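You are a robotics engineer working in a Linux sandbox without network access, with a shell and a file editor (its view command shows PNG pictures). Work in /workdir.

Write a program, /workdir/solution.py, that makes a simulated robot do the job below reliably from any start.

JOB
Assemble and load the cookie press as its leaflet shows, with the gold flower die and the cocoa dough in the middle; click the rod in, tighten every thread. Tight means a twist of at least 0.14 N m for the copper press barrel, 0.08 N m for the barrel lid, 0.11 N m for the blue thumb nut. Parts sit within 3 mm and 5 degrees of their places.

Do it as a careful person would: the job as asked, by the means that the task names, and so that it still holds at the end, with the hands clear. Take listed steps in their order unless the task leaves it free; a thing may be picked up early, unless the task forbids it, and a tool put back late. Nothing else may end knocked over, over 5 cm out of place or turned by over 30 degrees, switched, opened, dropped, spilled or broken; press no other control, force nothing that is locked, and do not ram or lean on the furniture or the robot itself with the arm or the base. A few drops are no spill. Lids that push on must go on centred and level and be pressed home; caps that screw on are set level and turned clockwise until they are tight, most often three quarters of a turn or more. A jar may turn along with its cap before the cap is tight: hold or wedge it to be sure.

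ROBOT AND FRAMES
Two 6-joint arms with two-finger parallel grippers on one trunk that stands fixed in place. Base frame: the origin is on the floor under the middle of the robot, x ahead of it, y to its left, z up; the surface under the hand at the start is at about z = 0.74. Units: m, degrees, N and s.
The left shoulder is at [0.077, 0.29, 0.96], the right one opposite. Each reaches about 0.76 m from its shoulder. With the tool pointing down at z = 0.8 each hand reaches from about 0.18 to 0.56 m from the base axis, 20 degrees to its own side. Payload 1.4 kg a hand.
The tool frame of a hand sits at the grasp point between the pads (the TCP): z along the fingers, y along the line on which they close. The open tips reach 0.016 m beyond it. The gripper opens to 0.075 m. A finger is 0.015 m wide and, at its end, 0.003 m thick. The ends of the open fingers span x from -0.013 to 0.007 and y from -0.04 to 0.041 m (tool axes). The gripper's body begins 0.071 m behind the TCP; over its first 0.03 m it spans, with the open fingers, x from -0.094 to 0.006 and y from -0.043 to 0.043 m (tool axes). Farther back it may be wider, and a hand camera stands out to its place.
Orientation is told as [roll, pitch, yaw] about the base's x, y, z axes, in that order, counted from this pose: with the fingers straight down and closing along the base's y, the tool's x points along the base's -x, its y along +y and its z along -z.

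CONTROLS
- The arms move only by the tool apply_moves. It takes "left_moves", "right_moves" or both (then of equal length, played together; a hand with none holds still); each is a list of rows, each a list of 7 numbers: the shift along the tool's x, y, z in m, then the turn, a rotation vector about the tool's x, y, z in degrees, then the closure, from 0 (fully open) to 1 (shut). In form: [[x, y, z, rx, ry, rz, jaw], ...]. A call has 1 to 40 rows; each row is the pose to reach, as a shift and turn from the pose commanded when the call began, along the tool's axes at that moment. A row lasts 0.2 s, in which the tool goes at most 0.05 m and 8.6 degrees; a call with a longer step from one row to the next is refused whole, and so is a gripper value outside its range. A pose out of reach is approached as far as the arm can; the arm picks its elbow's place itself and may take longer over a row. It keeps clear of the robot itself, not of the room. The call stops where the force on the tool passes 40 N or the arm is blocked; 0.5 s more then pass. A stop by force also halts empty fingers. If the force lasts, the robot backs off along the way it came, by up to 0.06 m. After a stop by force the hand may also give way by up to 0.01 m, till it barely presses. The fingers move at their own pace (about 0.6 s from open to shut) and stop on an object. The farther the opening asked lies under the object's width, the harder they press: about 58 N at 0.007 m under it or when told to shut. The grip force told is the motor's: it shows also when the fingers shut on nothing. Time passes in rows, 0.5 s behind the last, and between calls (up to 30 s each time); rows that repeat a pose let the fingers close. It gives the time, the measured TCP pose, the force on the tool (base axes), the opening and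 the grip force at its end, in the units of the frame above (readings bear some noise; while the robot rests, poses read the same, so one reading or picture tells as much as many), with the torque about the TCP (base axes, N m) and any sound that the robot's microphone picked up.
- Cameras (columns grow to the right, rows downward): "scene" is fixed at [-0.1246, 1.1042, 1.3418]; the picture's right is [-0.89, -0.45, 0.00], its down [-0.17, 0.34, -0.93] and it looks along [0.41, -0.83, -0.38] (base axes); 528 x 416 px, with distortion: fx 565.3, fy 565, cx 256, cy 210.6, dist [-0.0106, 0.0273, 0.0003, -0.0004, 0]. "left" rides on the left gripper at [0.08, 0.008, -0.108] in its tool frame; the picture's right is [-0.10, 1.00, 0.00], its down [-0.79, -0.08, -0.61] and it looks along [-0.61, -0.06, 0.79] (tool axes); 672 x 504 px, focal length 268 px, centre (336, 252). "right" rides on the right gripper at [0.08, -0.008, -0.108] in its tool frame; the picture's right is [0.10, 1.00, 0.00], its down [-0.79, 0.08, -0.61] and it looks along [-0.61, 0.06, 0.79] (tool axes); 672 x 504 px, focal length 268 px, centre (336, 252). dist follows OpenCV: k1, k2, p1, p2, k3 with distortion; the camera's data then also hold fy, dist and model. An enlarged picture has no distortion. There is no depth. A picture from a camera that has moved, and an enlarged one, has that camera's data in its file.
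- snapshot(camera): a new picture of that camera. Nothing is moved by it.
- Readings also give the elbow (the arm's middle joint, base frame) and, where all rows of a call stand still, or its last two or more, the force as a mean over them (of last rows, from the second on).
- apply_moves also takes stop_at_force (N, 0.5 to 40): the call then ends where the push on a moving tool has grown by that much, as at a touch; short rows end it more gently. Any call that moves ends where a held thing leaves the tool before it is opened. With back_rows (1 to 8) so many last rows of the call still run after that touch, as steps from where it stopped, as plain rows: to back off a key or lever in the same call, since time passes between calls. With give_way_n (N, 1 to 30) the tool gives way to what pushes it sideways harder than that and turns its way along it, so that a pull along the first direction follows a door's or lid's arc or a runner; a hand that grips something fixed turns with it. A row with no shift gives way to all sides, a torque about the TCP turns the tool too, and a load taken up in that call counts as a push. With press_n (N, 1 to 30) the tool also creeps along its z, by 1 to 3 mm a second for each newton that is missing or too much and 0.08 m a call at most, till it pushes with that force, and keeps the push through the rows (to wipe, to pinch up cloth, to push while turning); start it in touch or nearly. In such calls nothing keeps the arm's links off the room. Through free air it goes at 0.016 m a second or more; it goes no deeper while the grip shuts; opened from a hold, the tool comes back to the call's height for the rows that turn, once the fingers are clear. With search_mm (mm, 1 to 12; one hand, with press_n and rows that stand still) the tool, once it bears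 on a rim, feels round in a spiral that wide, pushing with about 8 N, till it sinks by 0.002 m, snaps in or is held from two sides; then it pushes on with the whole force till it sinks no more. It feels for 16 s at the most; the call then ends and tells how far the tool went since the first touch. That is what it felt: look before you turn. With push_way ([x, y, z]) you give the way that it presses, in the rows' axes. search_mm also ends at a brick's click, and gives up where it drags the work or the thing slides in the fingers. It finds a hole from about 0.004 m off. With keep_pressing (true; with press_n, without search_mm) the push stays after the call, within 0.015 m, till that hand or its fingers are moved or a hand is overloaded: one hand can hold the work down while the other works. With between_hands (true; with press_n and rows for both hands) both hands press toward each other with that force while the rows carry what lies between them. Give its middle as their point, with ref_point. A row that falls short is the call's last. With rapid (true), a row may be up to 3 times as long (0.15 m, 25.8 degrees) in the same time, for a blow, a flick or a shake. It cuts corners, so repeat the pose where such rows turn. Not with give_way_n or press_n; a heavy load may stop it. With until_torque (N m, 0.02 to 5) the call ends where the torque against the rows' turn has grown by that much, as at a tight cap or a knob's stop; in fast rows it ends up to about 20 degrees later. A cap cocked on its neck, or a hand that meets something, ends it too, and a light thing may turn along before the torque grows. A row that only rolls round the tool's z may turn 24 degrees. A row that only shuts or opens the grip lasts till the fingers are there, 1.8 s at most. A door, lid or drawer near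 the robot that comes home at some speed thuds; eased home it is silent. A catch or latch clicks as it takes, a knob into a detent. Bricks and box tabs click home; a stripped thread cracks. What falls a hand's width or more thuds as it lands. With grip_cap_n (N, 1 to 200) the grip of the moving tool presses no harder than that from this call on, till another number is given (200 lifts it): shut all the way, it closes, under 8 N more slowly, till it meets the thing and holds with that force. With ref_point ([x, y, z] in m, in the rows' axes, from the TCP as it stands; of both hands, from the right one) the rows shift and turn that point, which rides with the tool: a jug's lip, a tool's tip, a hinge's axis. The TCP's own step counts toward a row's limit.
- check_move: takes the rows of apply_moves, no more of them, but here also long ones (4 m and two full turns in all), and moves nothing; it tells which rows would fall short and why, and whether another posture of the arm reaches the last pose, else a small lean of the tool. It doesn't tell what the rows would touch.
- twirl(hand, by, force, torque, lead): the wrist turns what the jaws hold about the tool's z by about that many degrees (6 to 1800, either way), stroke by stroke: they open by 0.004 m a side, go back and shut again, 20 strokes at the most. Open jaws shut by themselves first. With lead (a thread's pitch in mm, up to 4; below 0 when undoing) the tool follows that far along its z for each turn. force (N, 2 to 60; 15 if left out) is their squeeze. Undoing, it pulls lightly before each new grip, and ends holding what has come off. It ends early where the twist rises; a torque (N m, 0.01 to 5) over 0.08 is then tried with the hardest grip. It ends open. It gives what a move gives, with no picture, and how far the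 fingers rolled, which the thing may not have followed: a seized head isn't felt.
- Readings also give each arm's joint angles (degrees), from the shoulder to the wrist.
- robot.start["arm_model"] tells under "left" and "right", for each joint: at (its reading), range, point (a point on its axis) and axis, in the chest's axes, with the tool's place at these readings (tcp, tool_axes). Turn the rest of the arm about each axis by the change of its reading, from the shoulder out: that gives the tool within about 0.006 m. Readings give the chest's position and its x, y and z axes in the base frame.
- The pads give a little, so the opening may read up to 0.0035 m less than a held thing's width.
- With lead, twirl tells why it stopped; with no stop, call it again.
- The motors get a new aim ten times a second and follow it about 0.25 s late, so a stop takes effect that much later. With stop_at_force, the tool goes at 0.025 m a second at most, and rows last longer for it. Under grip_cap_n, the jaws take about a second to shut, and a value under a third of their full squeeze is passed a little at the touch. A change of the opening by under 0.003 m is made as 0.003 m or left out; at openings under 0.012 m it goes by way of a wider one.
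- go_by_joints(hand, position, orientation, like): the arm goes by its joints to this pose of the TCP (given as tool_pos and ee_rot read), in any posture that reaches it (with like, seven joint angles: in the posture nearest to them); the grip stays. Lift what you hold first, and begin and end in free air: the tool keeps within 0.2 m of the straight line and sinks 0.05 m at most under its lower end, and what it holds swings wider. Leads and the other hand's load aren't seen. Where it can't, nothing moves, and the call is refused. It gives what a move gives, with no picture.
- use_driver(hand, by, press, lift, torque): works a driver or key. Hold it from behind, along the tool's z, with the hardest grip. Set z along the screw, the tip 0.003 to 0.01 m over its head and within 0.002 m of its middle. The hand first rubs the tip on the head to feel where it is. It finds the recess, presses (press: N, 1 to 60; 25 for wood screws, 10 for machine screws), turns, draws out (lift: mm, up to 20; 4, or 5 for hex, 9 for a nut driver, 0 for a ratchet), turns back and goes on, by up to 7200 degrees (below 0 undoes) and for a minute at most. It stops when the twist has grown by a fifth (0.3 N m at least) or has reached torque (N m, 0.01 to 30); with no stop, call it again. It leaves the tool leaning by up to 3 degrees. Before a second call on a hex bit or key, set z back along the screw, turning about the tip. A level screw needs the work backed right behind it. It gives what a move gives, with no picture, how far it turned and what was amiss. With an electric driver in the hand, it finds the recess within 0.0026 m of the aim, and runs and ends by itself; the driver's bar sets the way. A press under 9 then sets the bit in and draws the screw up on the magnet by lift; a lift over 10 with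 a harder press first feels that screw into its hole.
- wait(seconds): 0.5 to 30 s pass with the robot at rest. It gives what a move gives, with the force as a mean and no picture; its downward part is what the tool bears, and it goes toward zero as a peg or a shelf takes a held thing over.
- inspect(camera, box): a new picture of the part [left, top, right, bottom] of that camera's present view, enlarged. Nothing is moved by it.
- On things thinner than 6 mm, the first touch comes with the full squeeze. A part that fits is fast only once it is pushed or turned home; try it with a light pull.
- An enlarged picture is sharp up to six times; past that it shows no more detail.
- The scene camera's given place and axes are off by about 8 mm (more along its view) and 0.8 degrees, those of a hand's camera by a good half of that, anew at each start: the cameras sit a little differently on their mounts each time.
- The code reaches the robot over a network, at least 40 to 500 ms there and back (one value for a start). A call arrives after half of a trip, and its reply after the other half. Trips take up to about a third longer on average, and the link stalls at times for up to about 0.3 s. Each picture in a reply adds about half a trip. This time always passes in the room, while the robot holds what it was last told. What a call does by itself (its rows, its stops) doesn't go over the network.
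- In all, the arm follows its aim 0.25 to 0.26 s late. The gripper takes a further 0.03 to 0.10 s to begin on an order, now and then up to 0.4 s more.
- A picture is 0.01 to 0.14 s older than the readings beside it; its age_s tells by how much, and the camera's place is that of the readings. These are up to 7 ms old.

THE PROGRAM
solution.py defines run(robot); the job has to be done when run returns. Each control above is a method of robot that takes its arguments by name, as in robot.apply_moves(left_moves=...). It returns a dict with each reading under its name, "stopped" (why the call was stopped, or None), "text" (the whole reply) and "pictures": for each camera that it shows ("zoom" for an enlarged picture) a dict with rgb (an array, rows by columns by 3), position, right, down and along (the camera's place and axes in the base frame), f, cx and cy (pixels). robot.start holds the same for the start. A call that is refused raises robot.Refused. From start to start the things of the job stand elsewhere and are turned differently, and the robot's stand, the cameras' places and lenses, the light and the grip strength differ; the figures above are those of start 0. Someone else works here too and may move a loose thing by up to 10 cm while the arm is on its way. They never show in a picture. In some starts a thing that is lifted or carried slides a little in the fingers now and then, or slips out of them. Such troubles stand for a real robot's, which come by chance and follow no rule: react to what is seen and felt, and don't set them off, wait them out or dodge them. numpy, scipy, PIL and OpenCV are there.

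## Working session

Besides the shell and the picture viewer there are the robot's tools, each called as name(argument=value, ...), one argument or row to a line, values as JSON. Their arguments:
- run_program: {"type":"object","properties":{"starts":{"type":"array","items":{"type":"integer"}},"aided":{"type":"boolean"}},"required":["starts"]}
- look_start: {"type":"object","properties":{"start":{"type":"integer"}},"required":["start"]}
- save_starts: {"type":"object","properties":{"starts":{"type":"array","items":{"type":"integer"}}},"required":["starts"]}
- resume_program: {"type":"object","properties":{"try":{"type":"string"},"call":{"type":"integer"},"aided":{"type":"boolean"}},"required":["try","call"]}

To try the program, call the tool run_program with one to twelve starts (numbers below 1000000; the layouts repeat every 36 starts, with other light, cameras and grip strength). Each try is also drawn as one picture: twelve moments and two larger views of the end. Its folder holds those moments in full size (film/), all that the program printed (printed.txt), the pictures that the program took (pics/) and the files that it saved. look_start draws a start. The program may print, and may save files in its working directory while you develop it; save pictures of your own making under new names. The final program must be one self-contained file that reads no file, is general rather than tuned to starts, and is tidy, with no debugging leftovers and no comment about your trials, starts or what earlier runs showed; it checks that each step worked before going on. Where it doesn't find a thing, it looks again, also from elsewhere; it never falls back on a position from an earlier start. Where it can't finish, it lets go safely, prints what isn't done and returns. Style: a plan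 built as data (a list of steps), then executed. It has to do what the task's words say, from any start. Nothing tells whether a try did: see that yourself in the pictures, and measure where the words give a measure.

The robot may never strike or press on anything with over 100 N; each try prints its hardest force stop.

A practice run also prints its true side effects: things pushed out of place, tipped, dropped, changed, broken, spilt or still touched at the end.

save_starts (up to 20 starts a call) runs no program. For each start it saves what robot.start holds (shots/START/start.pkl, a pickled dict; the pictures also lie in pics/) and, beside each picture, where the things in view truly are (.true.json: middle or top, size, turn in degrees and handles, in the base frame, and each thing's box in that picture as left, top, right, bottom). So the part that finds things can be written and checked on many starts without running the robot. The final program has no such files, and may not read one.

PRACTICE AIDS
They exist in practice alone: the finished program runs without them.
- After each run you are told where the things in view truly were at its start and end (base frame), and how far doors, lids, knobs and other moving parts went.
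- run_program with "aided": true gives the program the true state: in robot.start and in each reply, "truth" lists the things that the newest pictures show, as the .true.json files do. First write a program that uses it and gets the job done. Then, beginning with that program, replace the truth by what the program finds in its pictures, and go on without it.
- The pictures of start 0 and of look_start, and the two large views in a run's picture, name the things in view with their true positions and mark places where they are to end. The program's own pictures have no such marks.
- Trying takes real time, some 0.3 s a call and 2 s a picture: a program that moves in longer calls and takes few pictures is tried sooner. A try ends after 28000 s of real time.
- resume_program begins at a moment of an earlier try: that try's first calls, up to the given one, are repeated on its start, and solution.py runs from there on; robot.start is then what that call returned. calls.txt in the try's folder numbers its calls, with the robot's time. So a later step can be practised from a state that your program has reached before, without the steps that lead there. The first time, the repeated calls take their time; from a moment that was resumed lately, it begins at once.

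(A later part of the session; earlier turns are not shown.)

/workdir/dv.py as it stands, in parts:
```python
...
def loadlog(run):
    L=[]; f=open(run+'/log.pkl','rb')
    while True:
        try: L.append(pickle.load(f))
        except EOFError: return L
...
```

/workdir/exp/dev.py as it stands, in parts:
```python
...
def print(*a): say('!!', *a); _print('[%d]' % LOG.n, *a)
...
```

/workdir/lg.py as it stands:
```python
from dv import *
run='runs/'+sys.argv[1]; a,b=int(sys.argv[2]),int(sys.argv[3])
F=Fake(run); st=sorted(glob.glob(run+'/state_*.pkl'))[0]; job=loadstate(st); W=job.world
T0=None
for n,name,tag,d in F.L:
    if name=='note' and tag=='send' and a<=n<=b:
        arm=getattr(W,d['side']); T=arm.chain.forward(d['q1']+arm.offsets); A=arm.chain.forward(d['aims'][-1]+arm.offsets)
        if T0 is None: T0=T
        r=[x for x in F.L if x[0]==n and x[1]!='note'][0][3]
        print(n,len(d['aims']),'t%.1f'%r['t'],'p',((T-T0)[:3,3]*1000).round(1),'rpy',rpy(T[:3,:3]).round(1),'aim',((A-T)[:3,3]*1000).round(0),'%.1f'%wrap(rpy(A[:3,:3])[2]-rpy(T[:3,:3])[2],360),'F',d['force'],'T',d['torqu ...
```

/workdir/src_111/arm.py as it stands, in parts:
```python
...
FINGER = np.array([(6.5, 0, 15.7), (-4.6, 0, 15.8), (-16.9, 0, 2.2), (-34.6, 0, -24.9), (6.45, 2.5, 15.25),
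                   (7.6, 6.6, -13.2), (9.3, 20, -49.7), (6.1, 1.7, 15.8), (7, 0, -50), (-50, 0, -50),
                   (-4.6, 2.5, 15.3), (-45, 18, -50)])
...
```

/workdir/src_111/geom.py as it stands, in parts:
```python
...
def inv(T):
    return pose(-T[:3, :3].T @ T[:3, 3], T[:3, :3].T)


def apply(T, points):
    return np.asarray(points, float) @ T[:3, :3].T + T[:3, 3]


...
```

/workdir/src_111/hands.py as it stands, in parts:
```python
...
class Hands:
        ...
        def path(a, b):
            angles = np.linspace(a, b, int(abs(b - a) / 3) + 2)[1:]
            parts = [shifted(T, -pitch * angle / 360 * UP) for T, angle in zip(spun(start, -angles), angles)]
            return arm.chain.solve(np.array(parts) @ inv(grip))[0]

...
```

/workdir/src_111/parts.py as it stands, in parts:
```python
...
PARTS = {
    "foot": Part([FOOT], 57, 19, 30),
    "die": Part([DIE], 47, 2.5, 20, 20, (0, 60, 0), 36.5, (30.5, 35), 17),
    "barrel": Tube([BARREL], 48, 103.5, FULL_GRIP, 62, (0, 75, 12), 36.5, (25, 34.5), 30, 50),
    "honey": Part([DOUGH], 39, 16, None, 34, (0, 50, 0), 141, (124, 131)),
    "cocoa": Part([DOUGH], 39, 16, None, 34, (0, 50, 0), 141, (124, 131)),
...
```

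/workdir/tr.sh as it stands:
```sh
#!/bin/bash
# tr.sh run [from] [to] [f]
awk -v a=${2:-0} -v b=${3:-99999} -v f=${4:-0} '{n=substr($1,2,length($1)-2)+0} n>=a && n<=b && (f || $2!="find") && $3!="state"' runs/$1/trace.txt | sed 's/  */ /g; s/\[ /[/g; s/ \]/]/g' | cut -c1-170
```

```bash
cd /workdir && cat > t101.py <<'EOF'
from dv import *
run='runs/'+sys.argv[1]; a,b=int(sys.argv[2]),int(sys.argv[3])
L=loadlog(run)
np.set_printoptions(precision=2,suppress=True,linewidth=200,floatmode='fixed')
for n,name,tag,d in L:
    if name=='note' and tag=='send' and a<=n<=b:
        print(n,len(d['aims']),'lead',np.degrees(d['aims'][-1]-d['q0']),'moved',np.degrees(d['q1']-d['q0']),'rest',np.degrees(d['aims'][-1]-d['q1']))
EOF
python3 t101.py 111_start116 119 144; cat dv.py | head -60
```

```text
120 20 lead [ 18.74  22.84 -37.39  14.08   0.39 -42.38] moved [ 18.49  21.70 -36.26  13.89   0.15 -42.42] rest [ 0.25  1.14 -1.14  0.19  0.24  0.04]
122 7 lead [-0.23  4.65  0.47 -4.02  0.00  0.69] moved [-0.20  3.82  0.73 -3.71 -0.05  0.51] rest [-0.03  0.83 -0.26 -0.31  0.05  0.18]
123 1 lead [ 0.15  0.10 -0.56 -0.76 -0.40 -0.69] moved [ 0.20 -0.02 -0.20 -0.32 -0.24 -0.20] rest [-0.05  0.12 -0.36 -0.44 -0.16 -0.49]
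124 1 lead [ 0.15  0.10 -0.56 -0.13  0.76 -0.53] moved [ 0.01 -0.06 -0.17 -0.10  0.64 -0.09] rest [ 0.14  0.15 -0.39 -0.03  0.12 -0.44]
125 1 lead [ 0.15  0.10 -0.56  0.48 -0.32 -0.10] moved [ 0.07 -0.00 -0.35  0.53 -0.23 -0.03] rest [ 0.09  0.10 -0.20 -0.05 -0.09 -0.07]
126 1 lead [ 0.15  1.33 -0.56 -0.16  0.50 -0.10] moved [-0.01  0.53 -0.30  0.08  0.06 -0.10] rest [ 0.16  0.80 -0.26 -0.24  0.44  0.00]
127 1 lead [ 0.15  0.07 -0.56  0.39  0.47 -0.10] moved [-0.06 -0.11 -0.85  0.67  0.03 -0.06] rest [ 0.21  0.19  0.30 -0.28  0.43 -0.04]
128 1 lead [ 0.15  1.45 -0.56  0.48  0.11 -0.10] moved [ 0.12  0.80 -0.26  0.37 -0.01  0.03] rest [ 0.03  0.65 -0.30  0.11  0.12 -0.13]
129 1 lead [ 0.15  0.01 -0.56  0.41  0.65  0.35] moved [ 0.02  0.15 -0.54  0.54  0.39  0.02] rest [ 0.13 -0.14 -0.02 -0.12  0.26  0.33]
130 1 lead [ 0.15  0.01 -0.56  0.50  0.09  0.46] moved [-0.02  0.09 -0.16  0.16 -0.01 -0.02] rest [ 0.17 -0.08 -0.40  0.34  0.11  0.47]
132 1 lead [ 0.15  0.01 -0.56  0.63 -0.22  0.01] moved [ 0.02  0.03 -0.11  0.29 -0.08 -0.07] rest [ 0.14 -0.02 -0.45  0.34 -0.14  0.08]
133 1 lead [ 0.15  0.01 -0.56  0.53  0.09  0.01] moved [-0.04  0.00 -0.03  0.03 -0.00 -0.04] rest [ 0.19  0.01 -0.52  0.51  0.09  0.05]
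134 1 lead [ 0.15  0.01 -0.56  0.59  0.09  0.61] moved [ 0.01  0.01 -0.18  0.59 -0.04  0.41] rest [ 0.14  0.00 -0.38  0.00  0.13  0.19]
135 1 lead [ 0.15  0.97 -0.56 -0.05  0.09 -0.57] moved [ 0.03  0.15 -0.14 -0.22  0.02 -0.17] rest [ 0.13  0.81 -0.41  0.16  0.07 -0.40]
136 1 lead [ 0.15  0.03 -0.56  0.52  0.09 -0.49] moved [-0.10 -0.05 -0.14  0.28 -0.02 -0.20] rest [ 0.25  0.08 -0.41  0.24  0.10 -0.30]
137 1 lead [ 0.15  1.20 -0.56 -0.03 -0.30 -0.03] moved [ 0.03  0.10 -0.00 -0.01 -0.11  0.03] rest [ 0.13  1.10 -0.56 -0.01 -0.19 -0.06]
138 1 lead [ 0.15  1.21 -0.56 -0.03  0.07 -0.03] moved [-0.00  0.12  0.05 -0.16  0.10 -0.00] rest [ 0.15  1.09 -0.61  0.14 -0.03 -0.03]
139 1 lead [ 0.15  0.19 -0.56  0.45 -0.26 -0.03] moved [ 0.02 -0.02 -0.42  0.61 -0.22  0.02] rest [ 0.13  0.21 -0.14 -0.16 -0.03 -0.05]
140 1 lead [ 0.15  0.19 -0.56 -0.11  0.10 -0.03] moved [ 0.01 -0.04 -0.15 -0.11  0.04  0.01] rest [ 0.14  0.23 -0.41 -0.00  0.06 -0.04]
141 2 lead [ 0.14  0.23 -0.41 -0.00  0.06 -0.04] moved [-0.01  0.07 -0.50  0.14  0.04 -0.01] rest [ 0.16  0.17  0.09 -0.14  0.03 -0.03]
143 2 lead [ 0.16  0.17  0.09 -0.14  0.03 -0.03] moved [ 0.04 -0.06  0.12 -0.16  0.01  0.04] rest [ 0.11  0.22 -0.02  0.02  0.01 -0.07]
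144 5 lead [ 0.14 -3.03 -2.95  4.58  0.10 -0.05] moved [-0.10 -1.77 -2.85  4.52  0.01 -0.00] rest [ 0.24 -1.26 -0.11  0.06  0.09 -0.04]
import sys,json,pickle,glob,os,time
_S=os.environ.get('SRC','src')
for _m in open(f'/workdir/{_S}/ORDER').read().split(): exec(compile(open(f'/workdir/{_S}/{_m}.py').read(),f'/workdir/{_S}/{_m}.py','exec'))
_s=open('/workdir/exp/dev.py').read(); exec(_s[_s.index('NAMES ='):_s.index('def tell_truth')]); exec(_s[_s.index('def draw'):_s.index('_find =')])
from PIL import Image
np.set_printoptions(precision=2,suppress=True,linewidth=200)
def picdata(f):
    d=json.load(open(f[:-4]+'.json')); d['rgb']=np.array(Image.open(f).convert('RGB')); return d
def loadpic(f):
    d=picdata(f); p=Picture(d); p.T=camera_pose(d); p.name=f
    return p
def loadlog(run):
    L=[]; f=open(run+'/log.pkl','rb')
    while True:
        try: L.append(pickle.load(f))
        except EOFError: return L
class Fake:
    def __init__(s,run):
        s.L=loadlog(run); s.start=dict(s.L[0][3]); s.start['pictures']={h:picdata(f'{run}/pics/000_{h}.png') for h in ('left','right')}
def savemont(imgs,out='v/a.png',cols=3,scale=1):
    if scale!=1: imgs=[cv2.resize(i,None,fx=scale,fy=scale,interpolation=cv2.INTER_AREA) for i in imgs]
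    h=max(i.shape[0] for i in imgs); w=max(i.shape[1] for i in imgs); rows=(len(imgs)+cols-1)//cols
    M=np.zeros((h*rows,w*cols,3),np.uint8)
    for k,i in enumerate(imgs): M[(k//cols)*h:(k//cols)*h+i.shape[0],(k%cols)*w:(k%cols)*w+i.shape[1]]=i
    Image.fromarray(M).save(out)
class Loader(pickle.Unpickler):
    def persistent_load(self, p):
        return None if p[0] in('robot','none') else PARTS[p[1]] if p[0] == 'part' else globals()[p[1]]
def loadstate(f):
    job=Loader(open(f,'rb')).load()[1]; job.__dict__.setdefault('lost', None); job.world.__dict__.setdefault('shunned', []); return job
def picfiles(run,L):
    fs=sorted([f for f in glob.glob(run+'/pics/*.png') if not os.path.basename(f).startswith('000')],key=lambda f:int(os.path.basename(f).split('_')[0]))
    return dict(zip([x[0] for x in L if x[1] in('inspect','snapshot')],fs))
```

```bash
cd /workdir && cat > t102.py <<'EOF'
from dv import *
P=[[] for _ in range(6)]; S=[]; runs=sorted(glob.glob(sys.argv[1] if len(sys.argv)>1 else 'runs/1[01][016]_start*'))
for run in runs:
    if not os.path.exists(run+'/log.pkl'): continue
    L=[(n,d) for n,name,tag,d in loadlog(run) if name=='note' and tag=='send']
    for (n0,a),(n1,b) in zip(L,L[1:]):
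        if a['side']!=b['side'] or len(a['aims'])!=1 or len(b['aims'])!=1 or a['options'] or b['options']: continue
        la,lb=a['aims'][-1]-a['q0'],b['aims'][-1]-b['q0']
        for j in range(6):
            if abs(la[j]-lb[j])<2e-5: P[j].append(np.degrees([(a['q1']-a['q0'])[j],(b['q1']-b['q0'])[j]]))
    S+=[np.degrees(d['q1']-d['q0']) for n,d in L if d['options'].get('grip_cap_n') and len(d['aims'])==2]
for j in range(6):
    p=np.array(P[j]); print(j,len(p),'rms',p.std(0).round(3),'corr %.2f'%np.corrcoef(p.T)[0,1],'p95',np.percentile(abs(p[:,0]),[50,90,99]).round(2), 'slope big %.2f'%(np.sum((p[:,0]*p[:,1])[abs(p[:,0])>.15])/np.sum(p[abs(p[:,0])>.15,0]**2)))
S=np.array(S); print('shut',len(S),S.std(0),np.percentile(abs(S),[50,90,99],axis=0))
EOF
python3 t102.py
```

```text
0 2279 rms [0.08 0.07] corr 0.03 p95 [0.05 0.13 0.22] slope big -0.01
1 1702 rms [0.08 0.07] corr -0.21 p95 [0.05 0.13 0.29] slope big -0.14
2 2891 rms [0.22 0.21] corr 0.23 p95 [0.07 0.29 0.89] slope big 0.26
3 883 rms [0.16 0.16] corr 0.19 p95 [0.08 0.23 0.54] slope big 0.24
4 456 rms [0.07 0.06] corr -0.21 p95 [0.03 0.12 0.2 ] slope big -0.17
5 1359 rms [0.07 0.06] corr -0.19 p95 [0.04 0.11 0.2 ] slope big -0.05
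shut 1253 [0.06 0.06 0.13 0.13 0.07 0.07] [[0.03 0.03 0.04 0.07 0.03 0.03]
 [0.1  0.08 0.13 0.21 0.12 0.11]
 [0.19 0.19 0.54 0.42 0.21 0.23]]
```

```bash
cd /workdir && grep -H "left the tool\|is not in the fingers" runs/*/printed.txt | sed 's/the left arm was stopped: stopped in//; s/: the held thing.*//; s/runs\///; s/printed.txt//' | awk -F'[_/]' '$1>=70' | cut -c1-110; cat src/world.py
```

```text
071_start9/:[132] insert barrel:  row 7 (left hand)
073_start26/:[99] insert die:  row 17 (left hand)
078_start38/:[128] insert barrel:  row 7 (left hand)
078_start39/:[240] insert honey:  row 16 (left hand)
079_start47/:[309] insert honey: the honey is not in the fingers
081_start53/:[138] insert barrel:  row 33 (left hand)
083_start56/:[566] insert handle: the right arm was stopped: stopped in row 9 (right hand)
083_start57/:[285] insert honey:  row 12 (left hand)
083_start61/:[141] insert barrel:  row 19 (left hand)
088_start61/:[135] insert barrel:  row 20 (left hand)
089_start70/:[236] insert honey:  row 5 (left hand)
089_start71/:[327] insert honey:  row 10 (left hand)
089_start76/:[259] insert cocoa:  row 1 (left hand)
089_start76/:[325] insert honey:  row 8 (left hand)
089_start79/:[244] insert honey:  row 7 (left hand)
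093_start80/:[135] insert barrel:  row 8 (left hand)
093_start85/:[62] stand foot:  row 9 (left hand)
093_start85/:[387] insert honey:  row 17 (left hand)
093_start87/:[60] stand foot:  row 8 (left hand)
093_start88/:[81] insert die:  row 17 (left hand)
093_start90/:[265] insert honey:  row 9 (left hand)
107_start88/:[125] insert die: the right arm was stopped: stopped in row 31 (right hand)
110_start110/:[346] insert honey:  row 5 (left hand)
110_start111/:[120] insert barrel:  row 7 (left hand)
110_start113/:[315] insert cocoa:  row 20 (left hand)
111_start106/:[105] insert die:  row 8 (left hand)
111_start116/:[75] stand foot:  row 1 (left hand)
111_start120/:[257] insert cocoa:  row 18 (left hand)


# --- The table and what stands on it ----------------------------------------------------------------------------------

# Changes of the joint angles that raise the hand.
LIFTS = np.radians([(0, -8, 0, 4, 0, 0), (0, -8, -8, 12, 0, 0), (0, -18, 0, 6, 0, 0), (0, -18, -14, 20, 0, 0),
                    (0, -30, 0, 5, 0, 0), (0, -30, -20, 20, 0, 0), (0, -45, -10, 10, 0, 0)])


class Thing:
    """Something on the table: a list of (shape, pose) pairs and the pose T of the whole."""

    def __init__(self, name, T=None, shapes=None):
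        self.name, self.T = name, T
        self.body = [(shape, np.eye(4)) for shape in shapes or SHAPES[name]]
        self.grip, self.screwed = None, 0.0

    def solids(self, T=None):
        T = self.T if T is None else T
        return [(shape, T @ at) for shape, at in self.body]

    def corners(self, T=None):
        return np.vstack([apply(at, shape.corners) for shape, at in self.solids(T)])

    def middle(self, T=None):
        corners = self.corners(T)
        return (corners.min(0) + corners.max(0)) / 2

    def distance(self, points):
        return np.min([shape.distance(apply(inv(at), points)) for shape, at in self.solids()], 0)


class World:
    """What the robot knows of the table, and moves that keep clear of it."""

    def __init__(self, robot):
        self.robot = robot
        self.left, self.right = self.arms = [Arm(robot, "left"), Arm(robot, "right")]
        self.things, self.pressed, self.shunned = [], [], []
        self.shelf = Thing("shelf", np.eye(4))
        self.table = None

    def named(self, name):
        return next(thing for thing in self.things if thing.name == name)

    def heard(self, sound):
        return any(sound in arm.heard for arm in self.arms)

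    def on_press(self, point, within=0.03):
        return bool(self.pressed) and np.linalg.norm((point - self.pressed[0].T[:3, 3])[:2]) < within

    def top(self):
        """How high the press reaches."""
        return max(thing.corners()[:, 2].max() for thing in self.pressed)

    def move(self, thing, T):
        """Note a thing's new pose; the foot takes along what is built on it."""
        for rider in self.pressed[1:] if thing.name == "foot" else []:
            rider.T = T @ inv(thing.T) @ rider.T
        thing.T = T

    def press(self):
        """The foot and all that is built on it, as one thing."""
        whole = Thing("press", self.pressed[0].T, [FOOT])
        whole.body = [(shape, inv(whole.T) @ T) for thing in self.pressed for shape, T in thing.solids()]
        return whole

    def inside(self, points):
        """How far the points lie within the table's outline."""
        return -(points[..., :2] @ self.table[:, :2].T + self.table[:, 2]).max(-1)

    def ground(self, thing, point):
        """The height above the table at which a thing would stand at a point."""
        for bed in self.standing():
            if bed.name in BEDS.get(thing.name, ()) and bed.distance(np.r_[point[:2], TABLE + 0.002]) < 0:
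                return BEDS[thing.name][bed.name]
        return 0.0

    def other(self, arm):
        return self.right if arm is self.left else self.left

    def standing(self, ignore=()):
        return [thing for thing in self.things if thing.T is not None and thing.grip is None and thing not in ignore]

    def clearance(self, arm, q, width=None, ignore=(), alone=False):
        """Least distance of the arm from all else for each posture in q; alone omits its load and the other arm."""
        centres, radii = arm.balls(q, width)
        guard = np.r_[radii[:-9] + 0.02, radii[-9] + 0.002]
        over_table = (centres[..., 2] - radii - TABLE + 0.006).min(-1)
        room = np.minimum(over_table, (self.shelf.distance(centres[..., :-8, :]) - guard).min(-1))
        if not alone:
            room = np.minimum(room, self.apart(arm, q, width, self.other(arm).q) - 0.005)
        if arm.held and not alone:
            tool = arm.chain.forward(q)
            corners = carried(tool, arm.held.corners(arm.held.grip))
            room = np.minimum(room, corners[..., 2].min(-1) - TABLE + 0.01)
            centres, radii = np.concatenate([centres, corners], -2), np.r_[radii, np.zeros(corners.shape[-2])]
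        for thing in self.standing(ignore):
            corners = thing.corners()
            near = np.all((centres > corners.min(0) - 0.08) & (centres < corners.max(0) + 0.08), -1)
            if near.any():
                distance = np.full(near.shape, 0.08)
                distance[near] = thing.distance(centres[near])
                room = np.minimum(room, (distance - radii).min(-1))
        return room

    def apart(self, arm, q, width, others):
        """Least distance of the arm from the other one, whose joint angles are given."""
        (mine, radii), (theirs, sizes) = arm.balls(q, width), self.other(arm).balls(others)
        distance = np.linalg.norm(mine[..., radii > 0.003, None, :] - theirs[sizes > 0.003], axis=-1)
        return (distance - radii[radii > 0.003, None] - sizes[sizes > 0.003]).min((-1, -2))

    def ways_up(self, arm, q):
        """Joint paths that lift the hand from a posture, the lowest first: straight up, or by raising the arm."""
        ways = [np.array([q, np.clip(q + lift, arm.chain.low + 0.03, arm.chain.high - 0.03)]) for lift in LIFTS]
        straight = np.array([shifted(arm.chain.forward(q), height * UP) for height in np.arange(1, 9) * 0.03])
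        path, room = arm.chain.solve(straight)
        ways += [np.vstack([q, path[:count]]) for count in (2, 4, 6, 8) if room[:count].min() > 0.03]
        return [q[None]] + sorted(ways, key=lambda way: arm.chain.forward(way[-1])[2, 3])

    def ways_round(self, arm, q):
        """Joint paths that lift the hand from a posture after the sidestep that leaves it the most room to rise."""
        steps = [length * heading(angle) + rise * UP
                 for length in (0.03, 0.06, 0.1) for rise in (0, 0.03) for angle in range(0, 360, 30)]
        up = np.outer(np.arange(1, 9) * 0.025, UP)
        shifts = np.array([np.vstack([np.outer(np.arange(1, 7) / 6, step), step + up]) for step in steps])
        tool = arm.chain.forward(q)
        paths, room = arm.chain.solve(np.array([[shifted(tool, shift) for shift in way] for way in shifts]))
        clear = np.where(room > 0.03, self.clearance(arm, paths), [-1] * 6 + [0.015] * 8).clip(max=0.03)
        step = np.vstack([q, paths[np.argmax(clear.min(1) + clear.mean(1)), :6]])
        return [np.vstack([step[:-1], way]) for way in self.ways_up(arm, step[-1])]

    def route(self, arm, ups, downs):
        """The first clear joint path from a way up to a way down, else the least tight one, and the room it lacks."""
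        ends, best = self.clearance(arm, np.array([ups[0][0], downs[0][0]])), (np.inf, None)
        for a, b in sorted(np.ndindex(len(ups), len(downs)), key=lambda ab: (max(ab), sum(ab))):
            via = np.vstack([ups[a], downs[b][::-1]])
            path = np.vstack([np.linspace(p, n, int(np.abs(n - p).max() / 0.035) + 2)[1:]
                              for p, n in zip(via, via[1:])])
            at = arm.chain.forward(path)[:, :3, 3]
            gone = np.cumsum(np.linalg.norm(np.diff(at, axis=0, prepend=[arm.tool[:3, 3]]), axis=1))
            wanted = np.minimum(np.minimum(ends[0] + 0.15 * gone, ends[1] + 0.15 * (gone[-1] - gone)) - 0.002, 0.022)
            clear = self.clearance(arm, path)
            if clear.min() > min(*ends, 0.006) - 0.003:
                best = min(best, ((wanted - clear).max(), path), key=first)
            if best[0] <= 0:
                break
        return best

    def travel(self, arm, goal, speed=0.035):
        """Go to a pose by the joints, over or round what is in the way. A pose with no way to it is shunned later."""
        end, room = arm.chain.solve(goal)
        if room < -0.02:
            raise Trouble(f"the {arm.side} arm cannot reach there")
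        ups, downs = self.ways_up(arm, arm.q), self.ways_up(arm, end)
        lack, path = self.route(arm, ups, downs)
        if lack > 0.008:
            lack, path = self.route(arm, ups + self.ways_round(arm, arm.q), downs + self.ways_round(arm, end))
        if path is None:
            self.shunned.append(goal)
            raise Trouble(f"the {arm.side} arm has no free way")
        if arm.adrift and self.clearance(arm, arm.q[None])[0] > 0.012:
            arm.regain_aim()
        arm.follow(path, speed if lack < 0.008 else speed / 2)
        arm.expect_free()
        if arm.adrift and self.clearance(arm, end[None])[0] > 0.012:
            arm.regain_aim()
            arm.follow([end], speed)

    def park(self, arm):
        goal = pose(arm.base + 0.25 * heading(25 * arm.sign) + 0.98 * UP, hand_axes(25 * arm.sign))
        if gap(arm.tool, goal)[0] > 0.03:
            self.travel(arm, goal)

    def covers(self, picture, thing):
        """Solids that may hide a part of the thing, in the camera's frame."""
        back = inv(picture.T)
        pixels = picture.project(apply(back, thing.corners(self.pose_of(thing))))
        found = list(picture.hand)
        for other in self.things:
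            if other is not thing and other.T is not None and not (thing.name == "press" and other in self.pressed):
                for shape, T in other.solids(back @ self.pose_of(other)):
                    theirs = picture.project(apply(T, shape.corners))
                    if np.all(theirs.max(0) > pixels.min(0) - 8) and np.all(theirs.min(0) < pixels.max(0) + 8):
                        found.append((shape, T))
        other = self.other(picture.arm)
        return found + [(shape, back @ T) for shape, T in other.hand_solids() + self.shelf.solids()]

    def pose_of(self, thing):
        for arm in self.arms:
            if arm.held is thing:
                thing.T = arm.tool @ thing.grip
        return thing.T

    def find(self, picture, thing, spread, axes=np.eye(3), guess=None, count=3, only=()):
        """Fit a thing, or only some of its shapes, near where it should be. The fit's T is in the base frame.

        spread tells how far it may be off along and about the axes."""
        guess = self.pose_of(thing) if guess is None else guess
        back = inv(picture.T)
        body = [solid for solid in thing.body if not only or solid[0] in only]
        left_out = [solid for solid in thing.solids(back @ guess) if only and solid[0] not in only]
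        covers = self.covers(picture, thing) + left_out
        fit = locate(picture, body, back @ guess, back @ pose(thing.middle(guess), axes), spread, covers, count)
        if fit:
            fit.T = picture.T @ fit.T
        return fit

    def calibrate(self, sightings, pictures):
        """Joint offsets, the arms' stands and the things' places from sightings.

        A sighting is a picture, a thing, and the thing's middle in the camera's frame."""
        things = list({id(thing): thing for _, thing, _ in sightings}.values())
        which = np.array([things.index(thing) for _, thing, _ in sightings])
        side = np.array([self.arms.index(picture.arm) for picture, _, _ in sightings])
        readings = np.array([picture.reading for picture, _, _ in sightings])
        seen = np.array([point for _, _, point in sightings])
        middles = np.array([thing.middle() for thing in things])
        sizes = np.array([np.ptp(thing.corners(), axis=0).max() for thing in things])[which]
        far = np.linalg.norm(seen, axis=1)
        doubt = np.tile([0.035] * 6 + [0.003] * 3 + [0.006] * 2 + [0.004] * 3, 2)

        def errors(x):
            places = middles + np.c_[x[28:].reshape(-1, 2), np.zeros(len(things))]
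            miss = np.zeros(seen.shape)
            for k, arm in enumerate(self.arms):
                offsets, chain, mount = arm.corrected(x[14 * k:14 * k + 14])
                T = chain.forward(readings[side == k] + offsets) @ mount
                ways = places[which[side == k]] - T[:, :3, 3]
                miss[side == k] = np.einsum("nji,nj->ni", T[:, :3, :3], ways) - seen[side == k]
            deep = np.sum(miss * seen, 1) / far
            across = (miss - deep[:, None] * seen / far[:, None]) / (0.0005 + 0.002 * far[:, None])
            return np.r_[across.ravel(), deep / (0.001 + 0.0015 * far ** 2 / sizes)], x[:28] / doubt

        x = np.r_[self.left.errors, self.right.errors, np.zeros(2 * len(things))]
        for scale in (20, 5, 2, 1.5):
            weights = 1 / np.sqrt(1 + (errors(x)[0] / scale) ** 2)
            x = optimize.least_squares(lambda x: np.concatenate([e * w for e, w in zip(errors(x), (weights, 1))]), x,
                                       x_scale=0.01, max_nfev=8).x
        for arm, found in zip(self.arms, x[:28].reshape(2, 14)):
            arm.errors = found
            arm.offsets, arm.chain, arm.mount = arm.corrected(found)
        for thing, shift in zip(things, x[28:].reshape(-1, 2)):
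            thing.T = shifted(thing.T, [*shift, 0])
        for picture in pictures:
            picture.arm.place(picture)
```

```bash
cd /workdir && ./tr.sh 111_start124 570 610 1 | cut -c1-150; python3 lg.py 111_start124 578 592 | cut -c1-150; cat > t103.py <<'EOF'
from dv import *
D={}
for run in sorted(glob.glob('runs/1[01][016]_start*')):
    held=None
    for n,name,tag,d in loadlog(run):
        if name!='note': continue
        if tag=='send': held=(d['side'],d['held'])
        if tag=='find' and held==(d['side'],d['name']) and d['T'] is not None and d['support']>.5:
            tip=apply(inv(d['T'])@d['tool'],FINGER[:4]/1000)[:,2].min()-PARTS[d['name']].tip
            D.setdefault(d['name'],{}).setdefault(run[5:],[]).append(tip*1000)
for k,v in D.items():
    lo=sorted((round(min(x),1),r) for r,x in v.items()); hi=sorted((round(max(x),1),r) for r,x in v.items())
    print(k,[(float(a),b) for a,b in lo[:4]],[(float(a),b) for a,b in hi[-3:]])
EOF
python3 t103.py
```

```text
[571] find foot sup 0.82 seen 993 shift [1.58 -1.28 2.77] turn [-0.09 -0.49 -0.]
[572] find rod sup 0.95 seen 166 shift [0.68 0.08 -0.6] turn [-0.03 -0.07 -1.43]
[573] read_square yaw 76.4
[573] == step 14 insert handle
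[575] find handle sup 0.85 seen 306 shift [0.49 2.76 -0.77] turn [0.22 0.38 -0.28]
[579] find handle sup 0.85 seen 306 shift [-0.81 -1.96 0.13] turn [0.05 0.23 -0.01]
[591] !! insert handle: the handle is not between the fingers
[603] find handle sup 0.86 seen 310 shift [-2.13 -1.05 -0.57] turn [0.17 0.34 0.05]
[607] find handle sup 0.84 seen 304 shift [0.06 0.94 0.38] turn [0.09 0.24 0.2]
578 1 t744.9 p [0. 0. 0.] rpy [  -0.5    0.2 -111.9] aim [-0.  1. -1.] 0.2 F [-4.2  0.5  0.6] T [-0.02  0.   -0.01] w60.2 
580 1 t745.8 p [ 0.5 -2.3 -0.2] rpy [  -0.2   -0.6 -111.7] aim [-0. -0. -1.] 0.4 F [0.3 0.3 0.4] T [ 0.02 -0.01  0.01] w60.2 
581 1 t746.6 p [ 0.7 -1.6  3.1] rpy [  -0.5   -0.4 -111.9] aim [-1.  1. -3.] -0.1 F [-6.3  1.   0.2] T [-0.06  0.02 -0.01] w60.2 
582 1 t747.4 p [ 1.3 -2.2 -3.1] rpy [  -0.8   -0.5 -112.1] aim [-2.  1. -5.] -0.3 F [-7.   2.1  0.1] T [0.01 0.   0.03] w60.2 
583 1 t748.2 p [ 3.  -2.   1.9] rpy [  -0.6   -0.2 -111.8] aim [-1.  1. -2.] 0.3 F [-4.5  0.7 -0.4] T [-0.02 -0.03 -0.04] w60.2 
584 1 t749.0 p [ 2.  -2.2 -0.7] rpy [  -0.9   -0.4 -111.8] aim [-2.  1. -5.] 0.1 F [-3.7  0.1  1.2] T [0.04 0.01 0.01] w60.2 
585 1 t749.7 p [ 3.6 -1.9  2.3] rpy [  -0.9   -0.1 -111.8] aim [-2.  1.  0.] 0.1 F [ 0.1 -0.3  0.4] T [ 0.    0.02 -0.01] w60.2 
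586 1 t750.7 p [ 1.3 -1.5 -0.8] rpy [  -1.5   -0.8 -111.7] aim [-2. -1. -5.] -0.0 F [-7.4  0.9  0.5] T [ 0.02 -0.03  0.02] w60.2 
587 1 t751.6 p [ 3.4 -1.9  3. ] rpy [  -1.2   -0.6 -111.7] aim [-1.  0. -0.] 0.1 F [ 5.9 -1.4 -0.7] T [-0.02  0.07  0.  ] w60.2 
588 1 t752.4 p [10.5 -2.6 11.4] rpy [   0.3   -0.2 -111.7] aim [-3.  0. -5.] 0.0 F [-5.7  1.  -0.1] T [-0.03 -0.04 -0.01] w60.2 
589 2 t755.8 p [10.5 -1.9  9.4] rpy [   0.    -0.1 -111.6] aim [-3. -0. -3.] -0.0 F [-0.02 -0.04  0.29] T [0.01 0.05 0.02] w0.0 
591 2 t758.2 p [11.  -2.2 10.4] rpy [   0.1   -0.1 -111.6] aim [-3.  0. -4.] -0.0 F [-0.33  0.47  0.42] T [0.02 0.02 0.01] w60.2 
592 6 t760.0 p [20.7 -3.5 63.7] rpy [   2.5    0.4 -111.6] aim [-3.  1. -1.] 0.1 F [ 5.  -0.4  0.1] T [-0.02  0.03  0.03] w60.2 
foot [(-3.2, '111_start125'), (-2.8, '110_start113'), (-2.2, '110_start111'), (-2.2, '111_start111')] [(2.2, '106_start100'), (3.1, '106_start96'), (13.4, '111_start116')]
die [(-8.8, '111_start106'), (-2.2, '106_start96'), (-1.0, '106_start94'), (-0.9, '110_start111')] [(1.1, '110_start113'), (1.2, '106_start99'), (1.2, '110_start107')]
barrel [(-66.8, '106_start94'), (-66.1, '106_start96'), (-66.1, '111_start118'), (-66.0, '111_start122')] [(-35.1, '106_start98'), (-33.4, '110_start107'), (-28.8, '111_start117')]
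honey [(-7.0, '106_start100'), (-5.6, '111_start119'), (-4.2, '110_start110'), (-3.6, '110_start108')] [(3.1, '106_start95'), (3.4, '110_start104'), (3.5, '110_start112')]
cocoa [(-6.5, '106_start100'), (-4.3, '110_start110'), (-3.3, '110_start115'), (-2.8, '110_start113')] [(2.6, '111_start117'), (4.0, '106_start96'), (4.0, '110_start109')]
piston [(-2.2, '106_start96'), (-1.3, '106_start100'), (-1.3, '111_start117'), (-1.2, '110_start113')] [(2.5, '111_start125'), (2.9, '106_start92'), (7.5, '106_start95')]
rod [(-6.5, '106_start101'), (-5.2, '111_start125'), (-3.7, '111_start122'), (-3.6, '110_start109')] [(2.9, '110_start108'), (5.3, '106_start98'), (8.9, '110_start109')]
lid [(-1.8, '110_start108'), (-1.7, '106_start98'), (-1.3, '110_start105'), (-0.9, '110_start115')] [(1.3, '110_start110'), (1.9, '106_start100'), (3.1, '110_start115')]
handle [(-26.0, '110_start111'), (-2.6, '111_start125'), (-2.5, '106_start97'), (-2.3, '106_start93')] [(2.3, '110_start108'), (2.6, '106_start94'), (2.9, '106_start95')]
nut [(-1.3, '110_start113'), (-0.9, '106_start100'), (-0.9, '111_start124'), (-0.6, '110_start114')] [(1.4, '111_start121'), (1.6, '110_start109'), (2.0, '110_start110')]
```

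```bash
cd /workdir && python3 t101.py 111_start124 574 612
```

```text
574 31 lead [ -11.38   58.24  -46.09    2.65    0.69 -103.88] moved [ -11.11   57.65  -46.33    3.07    0.54 -103.52] rest [-0.27  0.58  0.24 -0.42  0.15 -0.37]
576 8 lead [-0.57  3.54  2.82 -4.09  0.24 -0.97] moved [-0.34  2.62  2.75 -4.06  0.01 -0.92] rest [-0.22  0.92  0.07 -0.03  0.23 -0.05]
577 1 lead [-0.01  0.06 -0.14 -0.68  0.29  0.62] moved [ 0.05  0.23 -0.88  0.13 -0.02  0.36] rest [-0.06 -0.17  0.74 -0.81  0.30  0.26]
578 1 lead [-0.01  0.06 -0.14  0.39  0.45  0.08] moved [ 0.02 -0.06 -0.22  0.55  0.17 -0.08] rest [-0.03  0.12  0.08 -0.16  0.28  0.17]
580 1 lead [-0.01  0.06 -0.14 -0.22 -0.81  0.57] moved [-0.03  0.26 -0.70  0.37 -0.82  0.17] rest [ 0.02 -0.20  0.56 -0.59  0.00  0.40]
581 1 lead [-0.01  0.06 -0.14  0.41  0.56 -0.37] moved [-0.00  0.08 -0.91  1.07  0.26 -0.21] rest [-0.01 -0.02  0.77 -0.66  0.30 -0.15]
582 1 lead [-0.01  1.33 -0.14 -0.42  0.05 -0.51] moved [ 0.05  1.24 -1.05  0.12 -0.03 -0.15] rest [-0.06  0.08  0.91 -0.54  0.08 -0.36]
583 1 lead [-0.01 -0.29 -0.14  0.25  0.49  0.62] moved [ 0.03 -0.13 -0.87  0.73  0.25  0.33] rest [-0.04 -0.16  0.73 -0.48  0.24  0.29]
584 1 lead [-0.01  0.89 -0.14  0.22  0.03  0.05] moved [ 0.00  0.40 -0.21  0.15 -0.12  0.00] rest [-0.01  0.50  0.07  0.07  0.15  0.04]
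585 1 lead [-0.01 -0.28 -0.14  0.42  0.40  0.05] moved [ 0.03  0.31 -1.25  0.88  0.29  0.02] rest [-0.04 -0.58  1.11 -0.45  0.11  0.03]
586 1 lead [-0.01  0.93 -0.14  0.33 -0.41  0.05] moved [-0.17  0.58 -0.56  0.73 -0.53 -0.07] rest [ 0.16  0.35  0.42 -0.40  0.12  0.11]
587 1 lead [-0.01 -0.32 -0.14  0.08  0.09  0.05] moved [ 0.04  0.02 -0.87  0.51  0.12  0.05] rest [-0.05 -0.34  0.73 -0.43 -0.03  0.00]
588 1 lead [-0.01 -0.32 -0.14 -0.59  0.09  0.05] moved [-0.03 -0.26 -1.36  0.07  0.02 -0.02] rest [ 0.02 -0.06  1.22 -0.67  0.07  0.06]
589 2 lead [ 0.02 -0.06  1.22 -0.67  0.07  0.06] moved [-0.02  0.63 -0.77  0.41  0.17  0.07] rest [ 0.04 -0.69  1.99 -1.07 -0.10 -0.01]
591 2 lead [ 0.04 -0.65  1.90 -1.03 -0.10 -0.01] moved [ 0.01  0.04 -0.31  0.17 -0.02  0.01] rest [ 0.03 -0.69  2.22 -1.20 -0.08 -0.03]
592 6 lead [-0.03 -2.46 -6.92  7.37  0.09  0.02] moved [-0.03 -1.48 -9.04  8.05 -0.01 -0.03] rest [-0.00 -0.98  2.12 -0.68  0.10  0.05]
594 43 lead [  2.14 -24.75  27.82  -1.95   0.80 158.88] moved [  1.99 -23.25  26.54  -1.24   0.68 158.54] rest [ 0.16 -1.49  1.28 -0.71  0.11  0.34]
596 37 lead [ -21.31   -2.71    3.08    4.29  -15.61 -135.24] moved [ -21.04   -1.55    2.28    4.36  -15.25 -134.87] rest [-0.27 -1.16  0.80 -0.07 -0.35 -0.37]
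598 31 lead [  8.16 -38.07  28.37  -3.41   6.18 114.05] moved [  7.73 -37.01  27.36  -2.98   5.67 113.30] rest [ 0.43 -1.06  1.01 -0.43  0.52  0.76]
600 35 lead [   5.56    6.62  -11.94   -6.20   20.71 -120.52] moved [   5.41    6.69  -12.06   -5.97   20.33 -120.28] rest [ 0.15 -0.07  0.11 -0.24  0.38 -0.24]
602 15 lead [  6.36  52.71 -31.34  -2.09 -11.46 -17.15] moved [  6.13  51.07 -29.09  -2.95 -11.01 -16.75] rest [ 0.24  1.64 -2.25  0.86 -0.44 -0.40]
604 8 lead [ 0.51  4.71 -0.46 -2.76 -0.47 -0.05] moved [ 0.32  4.50 -1.06 -2.04 -0.33 -0.11] rest [ 0.20  0.21  0.60 -0.72 -0.14  0.06]
605 1 lead [-0.01 -0.34  0.56 -0.56  0.64  0.43] moved [-0.09  0.01 -0.54  0.26  0.24  0.01] rest [ 0.08 -0.35  1.10 -0.83  0.40  0.42]
606 1 lead [-0.01 -0.34  0.56 -0.26 -0.41  0.98] moved [-0.06  0.00 -0.08  0.04 -0.30  0.75] rest [ 0.05 -0.35  0.64 -0.30 -0.11  0.23]
608 1 lead [-0.01 -0.34  0.56 -0.26  0.61  0.02] moved [-0.03  0.12 -0.28  0.21  0.26 -0.02] rest [ 0.02 -0.46  0.84 -0.47  0.34  0.04]
609 1 lead [-0.01 -0.34  0.56 -0.26  0.10  0.02] moved [-0.00 -0.05  0.06 -0.11 -0.02 -0.00] rest [-0.01 -0.29  0.50 -0.15  0.13  0.02]
610 2 lead [-0.01 -0.29  0.50 -0.15  0.13  0.02] moved [ 0.01  0.13  0.11 -0.04  0.05  0.01] rest [-0.01 -0.42  0.39 -0.11  0.08  0.02]
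611 5 lead [-0.03 -3.13 -2.78  4.93  0.10  0.00] moved [-0.03 -1.33 -3.12  4.96  0.02 -0.03] rest [ 0.00 -1.80  0.33 -0.03  0.08  0.03]
```

```bash
cd /workdir && cat > t104.py <<'EOF'
from dv import *
P=[]; runs=sorted(glob.glob(sys.argv[1] if len(sys.argv)>1 else 'runs/1[01][016]_start*'))
for run in runs:
    if not os.path.exists(run+'/log.pkl'): continue
    L=[(n,d) for n,name,tag,d in loadlog(run) if name=='note' and tag=='send']
    for (n0,a),(n1,b) in zip(L,L[1:]):
        if a['side']!=b['side'] or len(a['aims'])!=1 or len(b['aims'])!=1 or a['options'] or b['options']: continue
        la,lb=a['aims'][-1]-a['q0'],b['aims'][-1]-b['q0']
        if abs(la[2]-lb[2])<2e-5: P.append(np.degrees([b['q0'][2],(a['q1']-a['q0'])[2],(b['q1']-b['q0'])[2],(b['q1']-b['q0'])[1]]))
        if run.endswith('116') and n1==130 or run.endswith('124') and n1==585: print(run,np.degrees(b['q0']))
P=np.array(P); edges=np.percentile(P[:,0],[0,2,5,10,20,30,50,70,100])
for a,b in zip(edges,edges[1:]):
    p=P[(P[:,0]>=a)&(P[:,0]<=b)]; print('%.0f..%.0f'%(a,b),len(p),'mean %.2f rms %.2f corr %.2f'%(p[:,2].mean(),p[:,2].std(),np.corrcoef(p[:,1],p[:,2])[0,1]))
EOF
python3 t104.py; sed -n '/^class Chain/,$p' src/geom.py
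```

```text
runs/111_start116 [ 5.06 48.32 82.45 47.38 92.95  7.05]
runs/111_start124 [  10.04   69.51   46.09   63.18   89.08 -104.14]
25..42 58 mean -0.17 rms 0.64 corr -0.05
42..47 87 mean -0.11 rms 0.40 corr 0.36
47..52 145 mean 0.02 rms 0.45 corr 0.31
52..60 290 mean 0.01 rms 0.31 corr 0.33
60..74 290 mean 0.00 rms 0.21 corr 0.37
74..97 579 mean -0.02 rms 0.14 corr 0.28
97..105 579 mean -0.01 rms 0.08 corr -0.08
105..166 868 mean -0.01 rms 0.08 corr -0.27
class Chain:
    """Kinematics of one arm, in the base frame and in radians."""

    def __init__(self, model, chest):
        used = [0, 1, 3, 4, 5, 6]
        self.q0 = np.radians(model["at"])[used]
        self.low, self.high = np.radians(model["range"])[used].T
        self.points = apply(chest, model["point"])[used]
        self.axes = unit(np.array(model["axis"])[used] @ chest[:3, :3].T)
        u, _, v = np.linalg.svd(np.array(model["tool_axes"]).T)
        self.tool = chest @ pose(model["tcp"], u @ v)
        self.wrist = self.points[4] + self.axes[4] * (self.axes[4] @ (self.points[5] - self.points[4]))

    def moved(self, T):
        chain = copy.copy(self)
        chain.points, chain.axes = apply(T, self.points), self.axes @ T[:3, :3].T
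        chain.tool, chain.wrist = T @ self.tool, apply(T, self.wrist)
        return chain

    def links(self, q):
        """The displacement of each link from where the model gives it: [..., 6, 4, 4]."""
        q = np.asarray(q, float)
        out, T = [], np.eye(4)
        for j in range(6):
            step = np.zeros(q.shape[:-1] + (4, 4))
            step[..., :3, :3] = turns_about(self.axes[j], q[..., j] - self.q0[j])
            step[..., :3, 3] = self.points[j] - step[..., :3, :3] @ self.points[j]
            step[..., 3, 3] = 1
            T = T @ step
            out.append(T)
        return np.stack(out, -3)

    def forward(self, q):
        return self.links(q)[..., 5, :, :] @ self.tool

    def solve(self, T):
        """Elbow-up joint angles for tool poses, and the room (rad) left to the nearest limit or to full stretch."""
        D = np.asarray(T) @ inv(self.tool)
        a, p = self.axes, self.points
        wrist = D[..., :3, :3] @ self.wrist + D[..., :3, 3]
        d1 = angle_about(a[0], self.wrist - p[0], wrist - p[0])
        back = turns_about(a[0], -d1)
        R = back @ D[..., :3, :3]
        wrist = (back @ (wrist - p[0])[..., None])[..., 0] + p[0]
        roll_axis = R @ a[5]
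        side = np.cross(a[4], a[5]) @ a[1]
        d5 = (np.arcsin(np.clip(roll_axis @ a[1], -1, 1)) - math.asin(a[5] @ a[1])) * np.sign(side)
        R5 = turns_about(a[4], d5)
        pitch = angle_about(a[1], R5 @ a[5], roll_axis)
        Rp = turns_about(a[1], pitch)
        d6 = angle_about(a[5], a[4], np.swapaxes(Rp @ R5, -1, -2) @ R @ a[4])
        reach = wrist - Rp @ (self.wrist - p[3]) - p[1]
        flat = np.eye(3) - np.outer(a[1], a[1])
        upper, fore = flat @ (p[2] - p[1]), flat @ (p[3] - p[2])
        lu, lf = np.linalg.norm(upper), np.linalg.norm(fore)
        cosine = (np.sum((reach @ flat) ** 2, -1) - lu ** 2 - lf ** 2) / (2 * lu * lf)
        bend = angle_about(a[1], upper, fore)
        d3 = np.sign(bend) * np.arccos(np.clip(cosine, -1, 1)) - bend
        d2 = angle_about(a[1], upper + turns_about(a[1], d3) @ fore, reach)
        q = self.q0 + np.stack([d1, d2, d3, pitch - d2 - d3, d5, d6], -1)
        middle = (self.low + self.high) / 2
        q = middle + wrap(q - middle)
        return q, np.minimum(np.minimum(q - self.low, self.high - q).min(-1), 1.5 * (1 - np.abs(cosine)))
```

```bash
cd /workdir && cat src/edges.py | sed -n '/^def locate/,$p'; sed -n 1,40p t85.py | head -5; grep -l "picfiles" t*.py | tail -3
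```

```text
def locate(picture, body, guess, frame, spread, covers=(), count=3):
    """Fit a rigid body, a list of (shape, pose), to the picture's edges.

    guess is its likely pose; spread gives how far it may be off along and about the axes of frame."""
    spread = np.asarray(spread, float)

    def placed(x):
        T = frame @ pose(x[:3], rot(x[3:])) @ inv(frame) @ guess
        return T, [(shape, T @ at) for shape, at in body]

    fits, solids = [], placed(np.zeros(6))[1]
    expected = visible_edges(picture, solids, covers)
    for shift, step in likely_shifts(picture, solids, expected, frame, spread[:3], count):
        x = np.r_[shift, np.zeros(3)]
        reaches = [int(r) for r in np.rint(np.geomspace(max(2 * step, 2 + picture.zoom), 2, 7))] + [2, 2]
        for k, reach in enumerate(reaches):
            T, solids = placed(x)
            poses = [at for _, at in solids]
            if k in (0, 4):
                owner, points, tangents = visible_edges(picture, solids, covers)
            if len(owner) < 12:
                break
            pixels, normals = edge_pixels(picture, poses, owner, points, tangents)
            offset, sure = nearest_edges(picture, pixels, normals, reach)
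            weight = sure / (1 + (offset / (0.3 * reach)) ** 2)
            seen = np.einsum("nij,nj->ni", np.array(poses)[owner, :3, :3], points) + np.array(poses)[owner, :3, 3]
            pull = np.c_[normals, -np.sum(normals * seen[:, :2], 1) / seen[:, 2]] * picture.f / seen[:, 2:]
            J = np.hstack([pull @ frame[:3, :3], np.cross(seen - apply(frame, x[:3]), pull) @ frame[:3, :3]])
            noise = (0.2 * reach) ** 2 + (6e-5 * picture.f / seen[:, 2].mean()) ** 2
            weight = weight / noise * min(0.5, 60 / len(weight))
            H = J.T @ (weight[:, None] * J) + np.diag(spread ** -2)
            x = x + np.linalg.solve(H, J.T @ (weight * offset) - x / spread ** 2)
        else:
            near = math.hypot(0.85, 1.8e-4 * picture.f / seen[:, 2].mean())
            support = np.sum(sure * np.exp(-0.5 * (offset / near) ** 2)) / max(len(owner), 0.4 * len(expected[0]))
            length = 3.0 * len(owner) * seen[:, 2].mean() / picture.f
            fits.append(Fit(placed(x)[0], support, length, np.sum((x / spread) ** 2)))
    return best_of(fits)
from dv import *
import re
n=0
for run in sorted(glob.glob('runs/0[6-9]*')):
    if not os.path.exists(run+'/trace.txt'): continue
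t65.py
t80.py
t93.py
```

```bash
cd /workdir && cat t93.py | head -40; sed -n '/^class Fit/,/^def locate/p' src/edges.py
```

```text
from dv import *
run='runs/'+sys.argv[1]; F=Fake(run); job=Job(F); W=job.world; pf=picfiles(run,F.L)
for arm in W.arms: arm.find_mount(arm.adopt(F.start['pictures'][arm.side]))
pics=[]
for n,name,args,r in F.L:
    if name=='snapshot' and n<=50: pics.append(getattr(W,args['camera']).adopt(picdata(pf[n])))
print(len(pics),job.eyes.take_stock(pics))
for t in W.things: print(t.name,(t.middle()*1000).round(2))
print(W.left.errors*1000,W.right.errors*1000)
class Fit:
    """A pose found in a picture. support is the share of the expected edges that are there."""

    def __init__(self, T, support, seen, doubt):
        self.T, self.support, self.seen, self.doubt = T, support, seen, doubt
        self.merit = support - 0.006 * doubt


def best_of(fits):
    return max(filter(None, fits), key=lambda fit: fit.merit, default=None)


def likely_shifts(picture, solids, edges, frame, spread, count):
    """Shifts (in the frame's axes) at which the visible edges of the solids match the picture best."""
    poses = [T for _, T in solids]
    owner, points, tangents = edges
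    if len(owner) < 12:
        return []
    few = np.linspace(0, len(owner) - 1, min(len(owner), 140)).astype(int)
    owner, points, tangents = owner[few], points[few], tangents[few]
    pixels, normals = edge_pixels(picture, poses, owner, points, tangents)
    ways = np.stack([normals[:, 0] ** 2 - normals[:, 1] ** 2, 2 * normals[:, 0] * normals[:, 1]], 1)
    seen = np.einsum("nij,nj->ni", np.array(poses)[owner, :3, :3], points) + np.array(poses)[owner, :3, 3]
    nudged = [picture.project(seen + 1e-4 * axis * s) - pixels for axis, s in zip(frame[:3, :3].T, spread)]
    motion = np.stack(nudged, -1) / 1e-4
    rates, axes = np.linalg.eigh(np.einsum("nik,nil->kl", motion, motion) / len(motion))
    rates = np.sqrt(np.maximum(rates, 1e-9))
    step = max(1.5, 3 * rates.max() / 16)
    grid = [np.linspace(-3, 3, 2 * n + 1) if n else np.zeros(1) for n in np.rint(3 * rates / step).astype(int)]
    tries = np.stack(np.meshgrid(*grid, indexing="ij"), -1).reshape(-1, 3)
    tries = tries[np.sum(tries ** 2, 1) <= 9.5]
    shifts = tries @ axes.T * spread
    field = cv2.GaussianBlur(picture.edge_ways(), (0, 0), 0.55 * step) * max(1.0, step / 3)
    at = picture.project(seen + (shifts @ frame[:3, :3].T)[:, None])
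    score = np.einsum("tnk,nk->t", picture.sample(field, at), ways) / len(ways) - 0.005 * np.sum(tries ** 2, 1)
    best = []
    while len(best) < count and score.max() > -1:
        k = score.argmax()
        best.append((shifts[k], step))
        score[np.linalg.norm((tries - tries[k]) * rates, axis=1) < 2.5 * step] = -2
    return best


def locate(picture, body, guess, frame, spread, covers=(), count=3):
```

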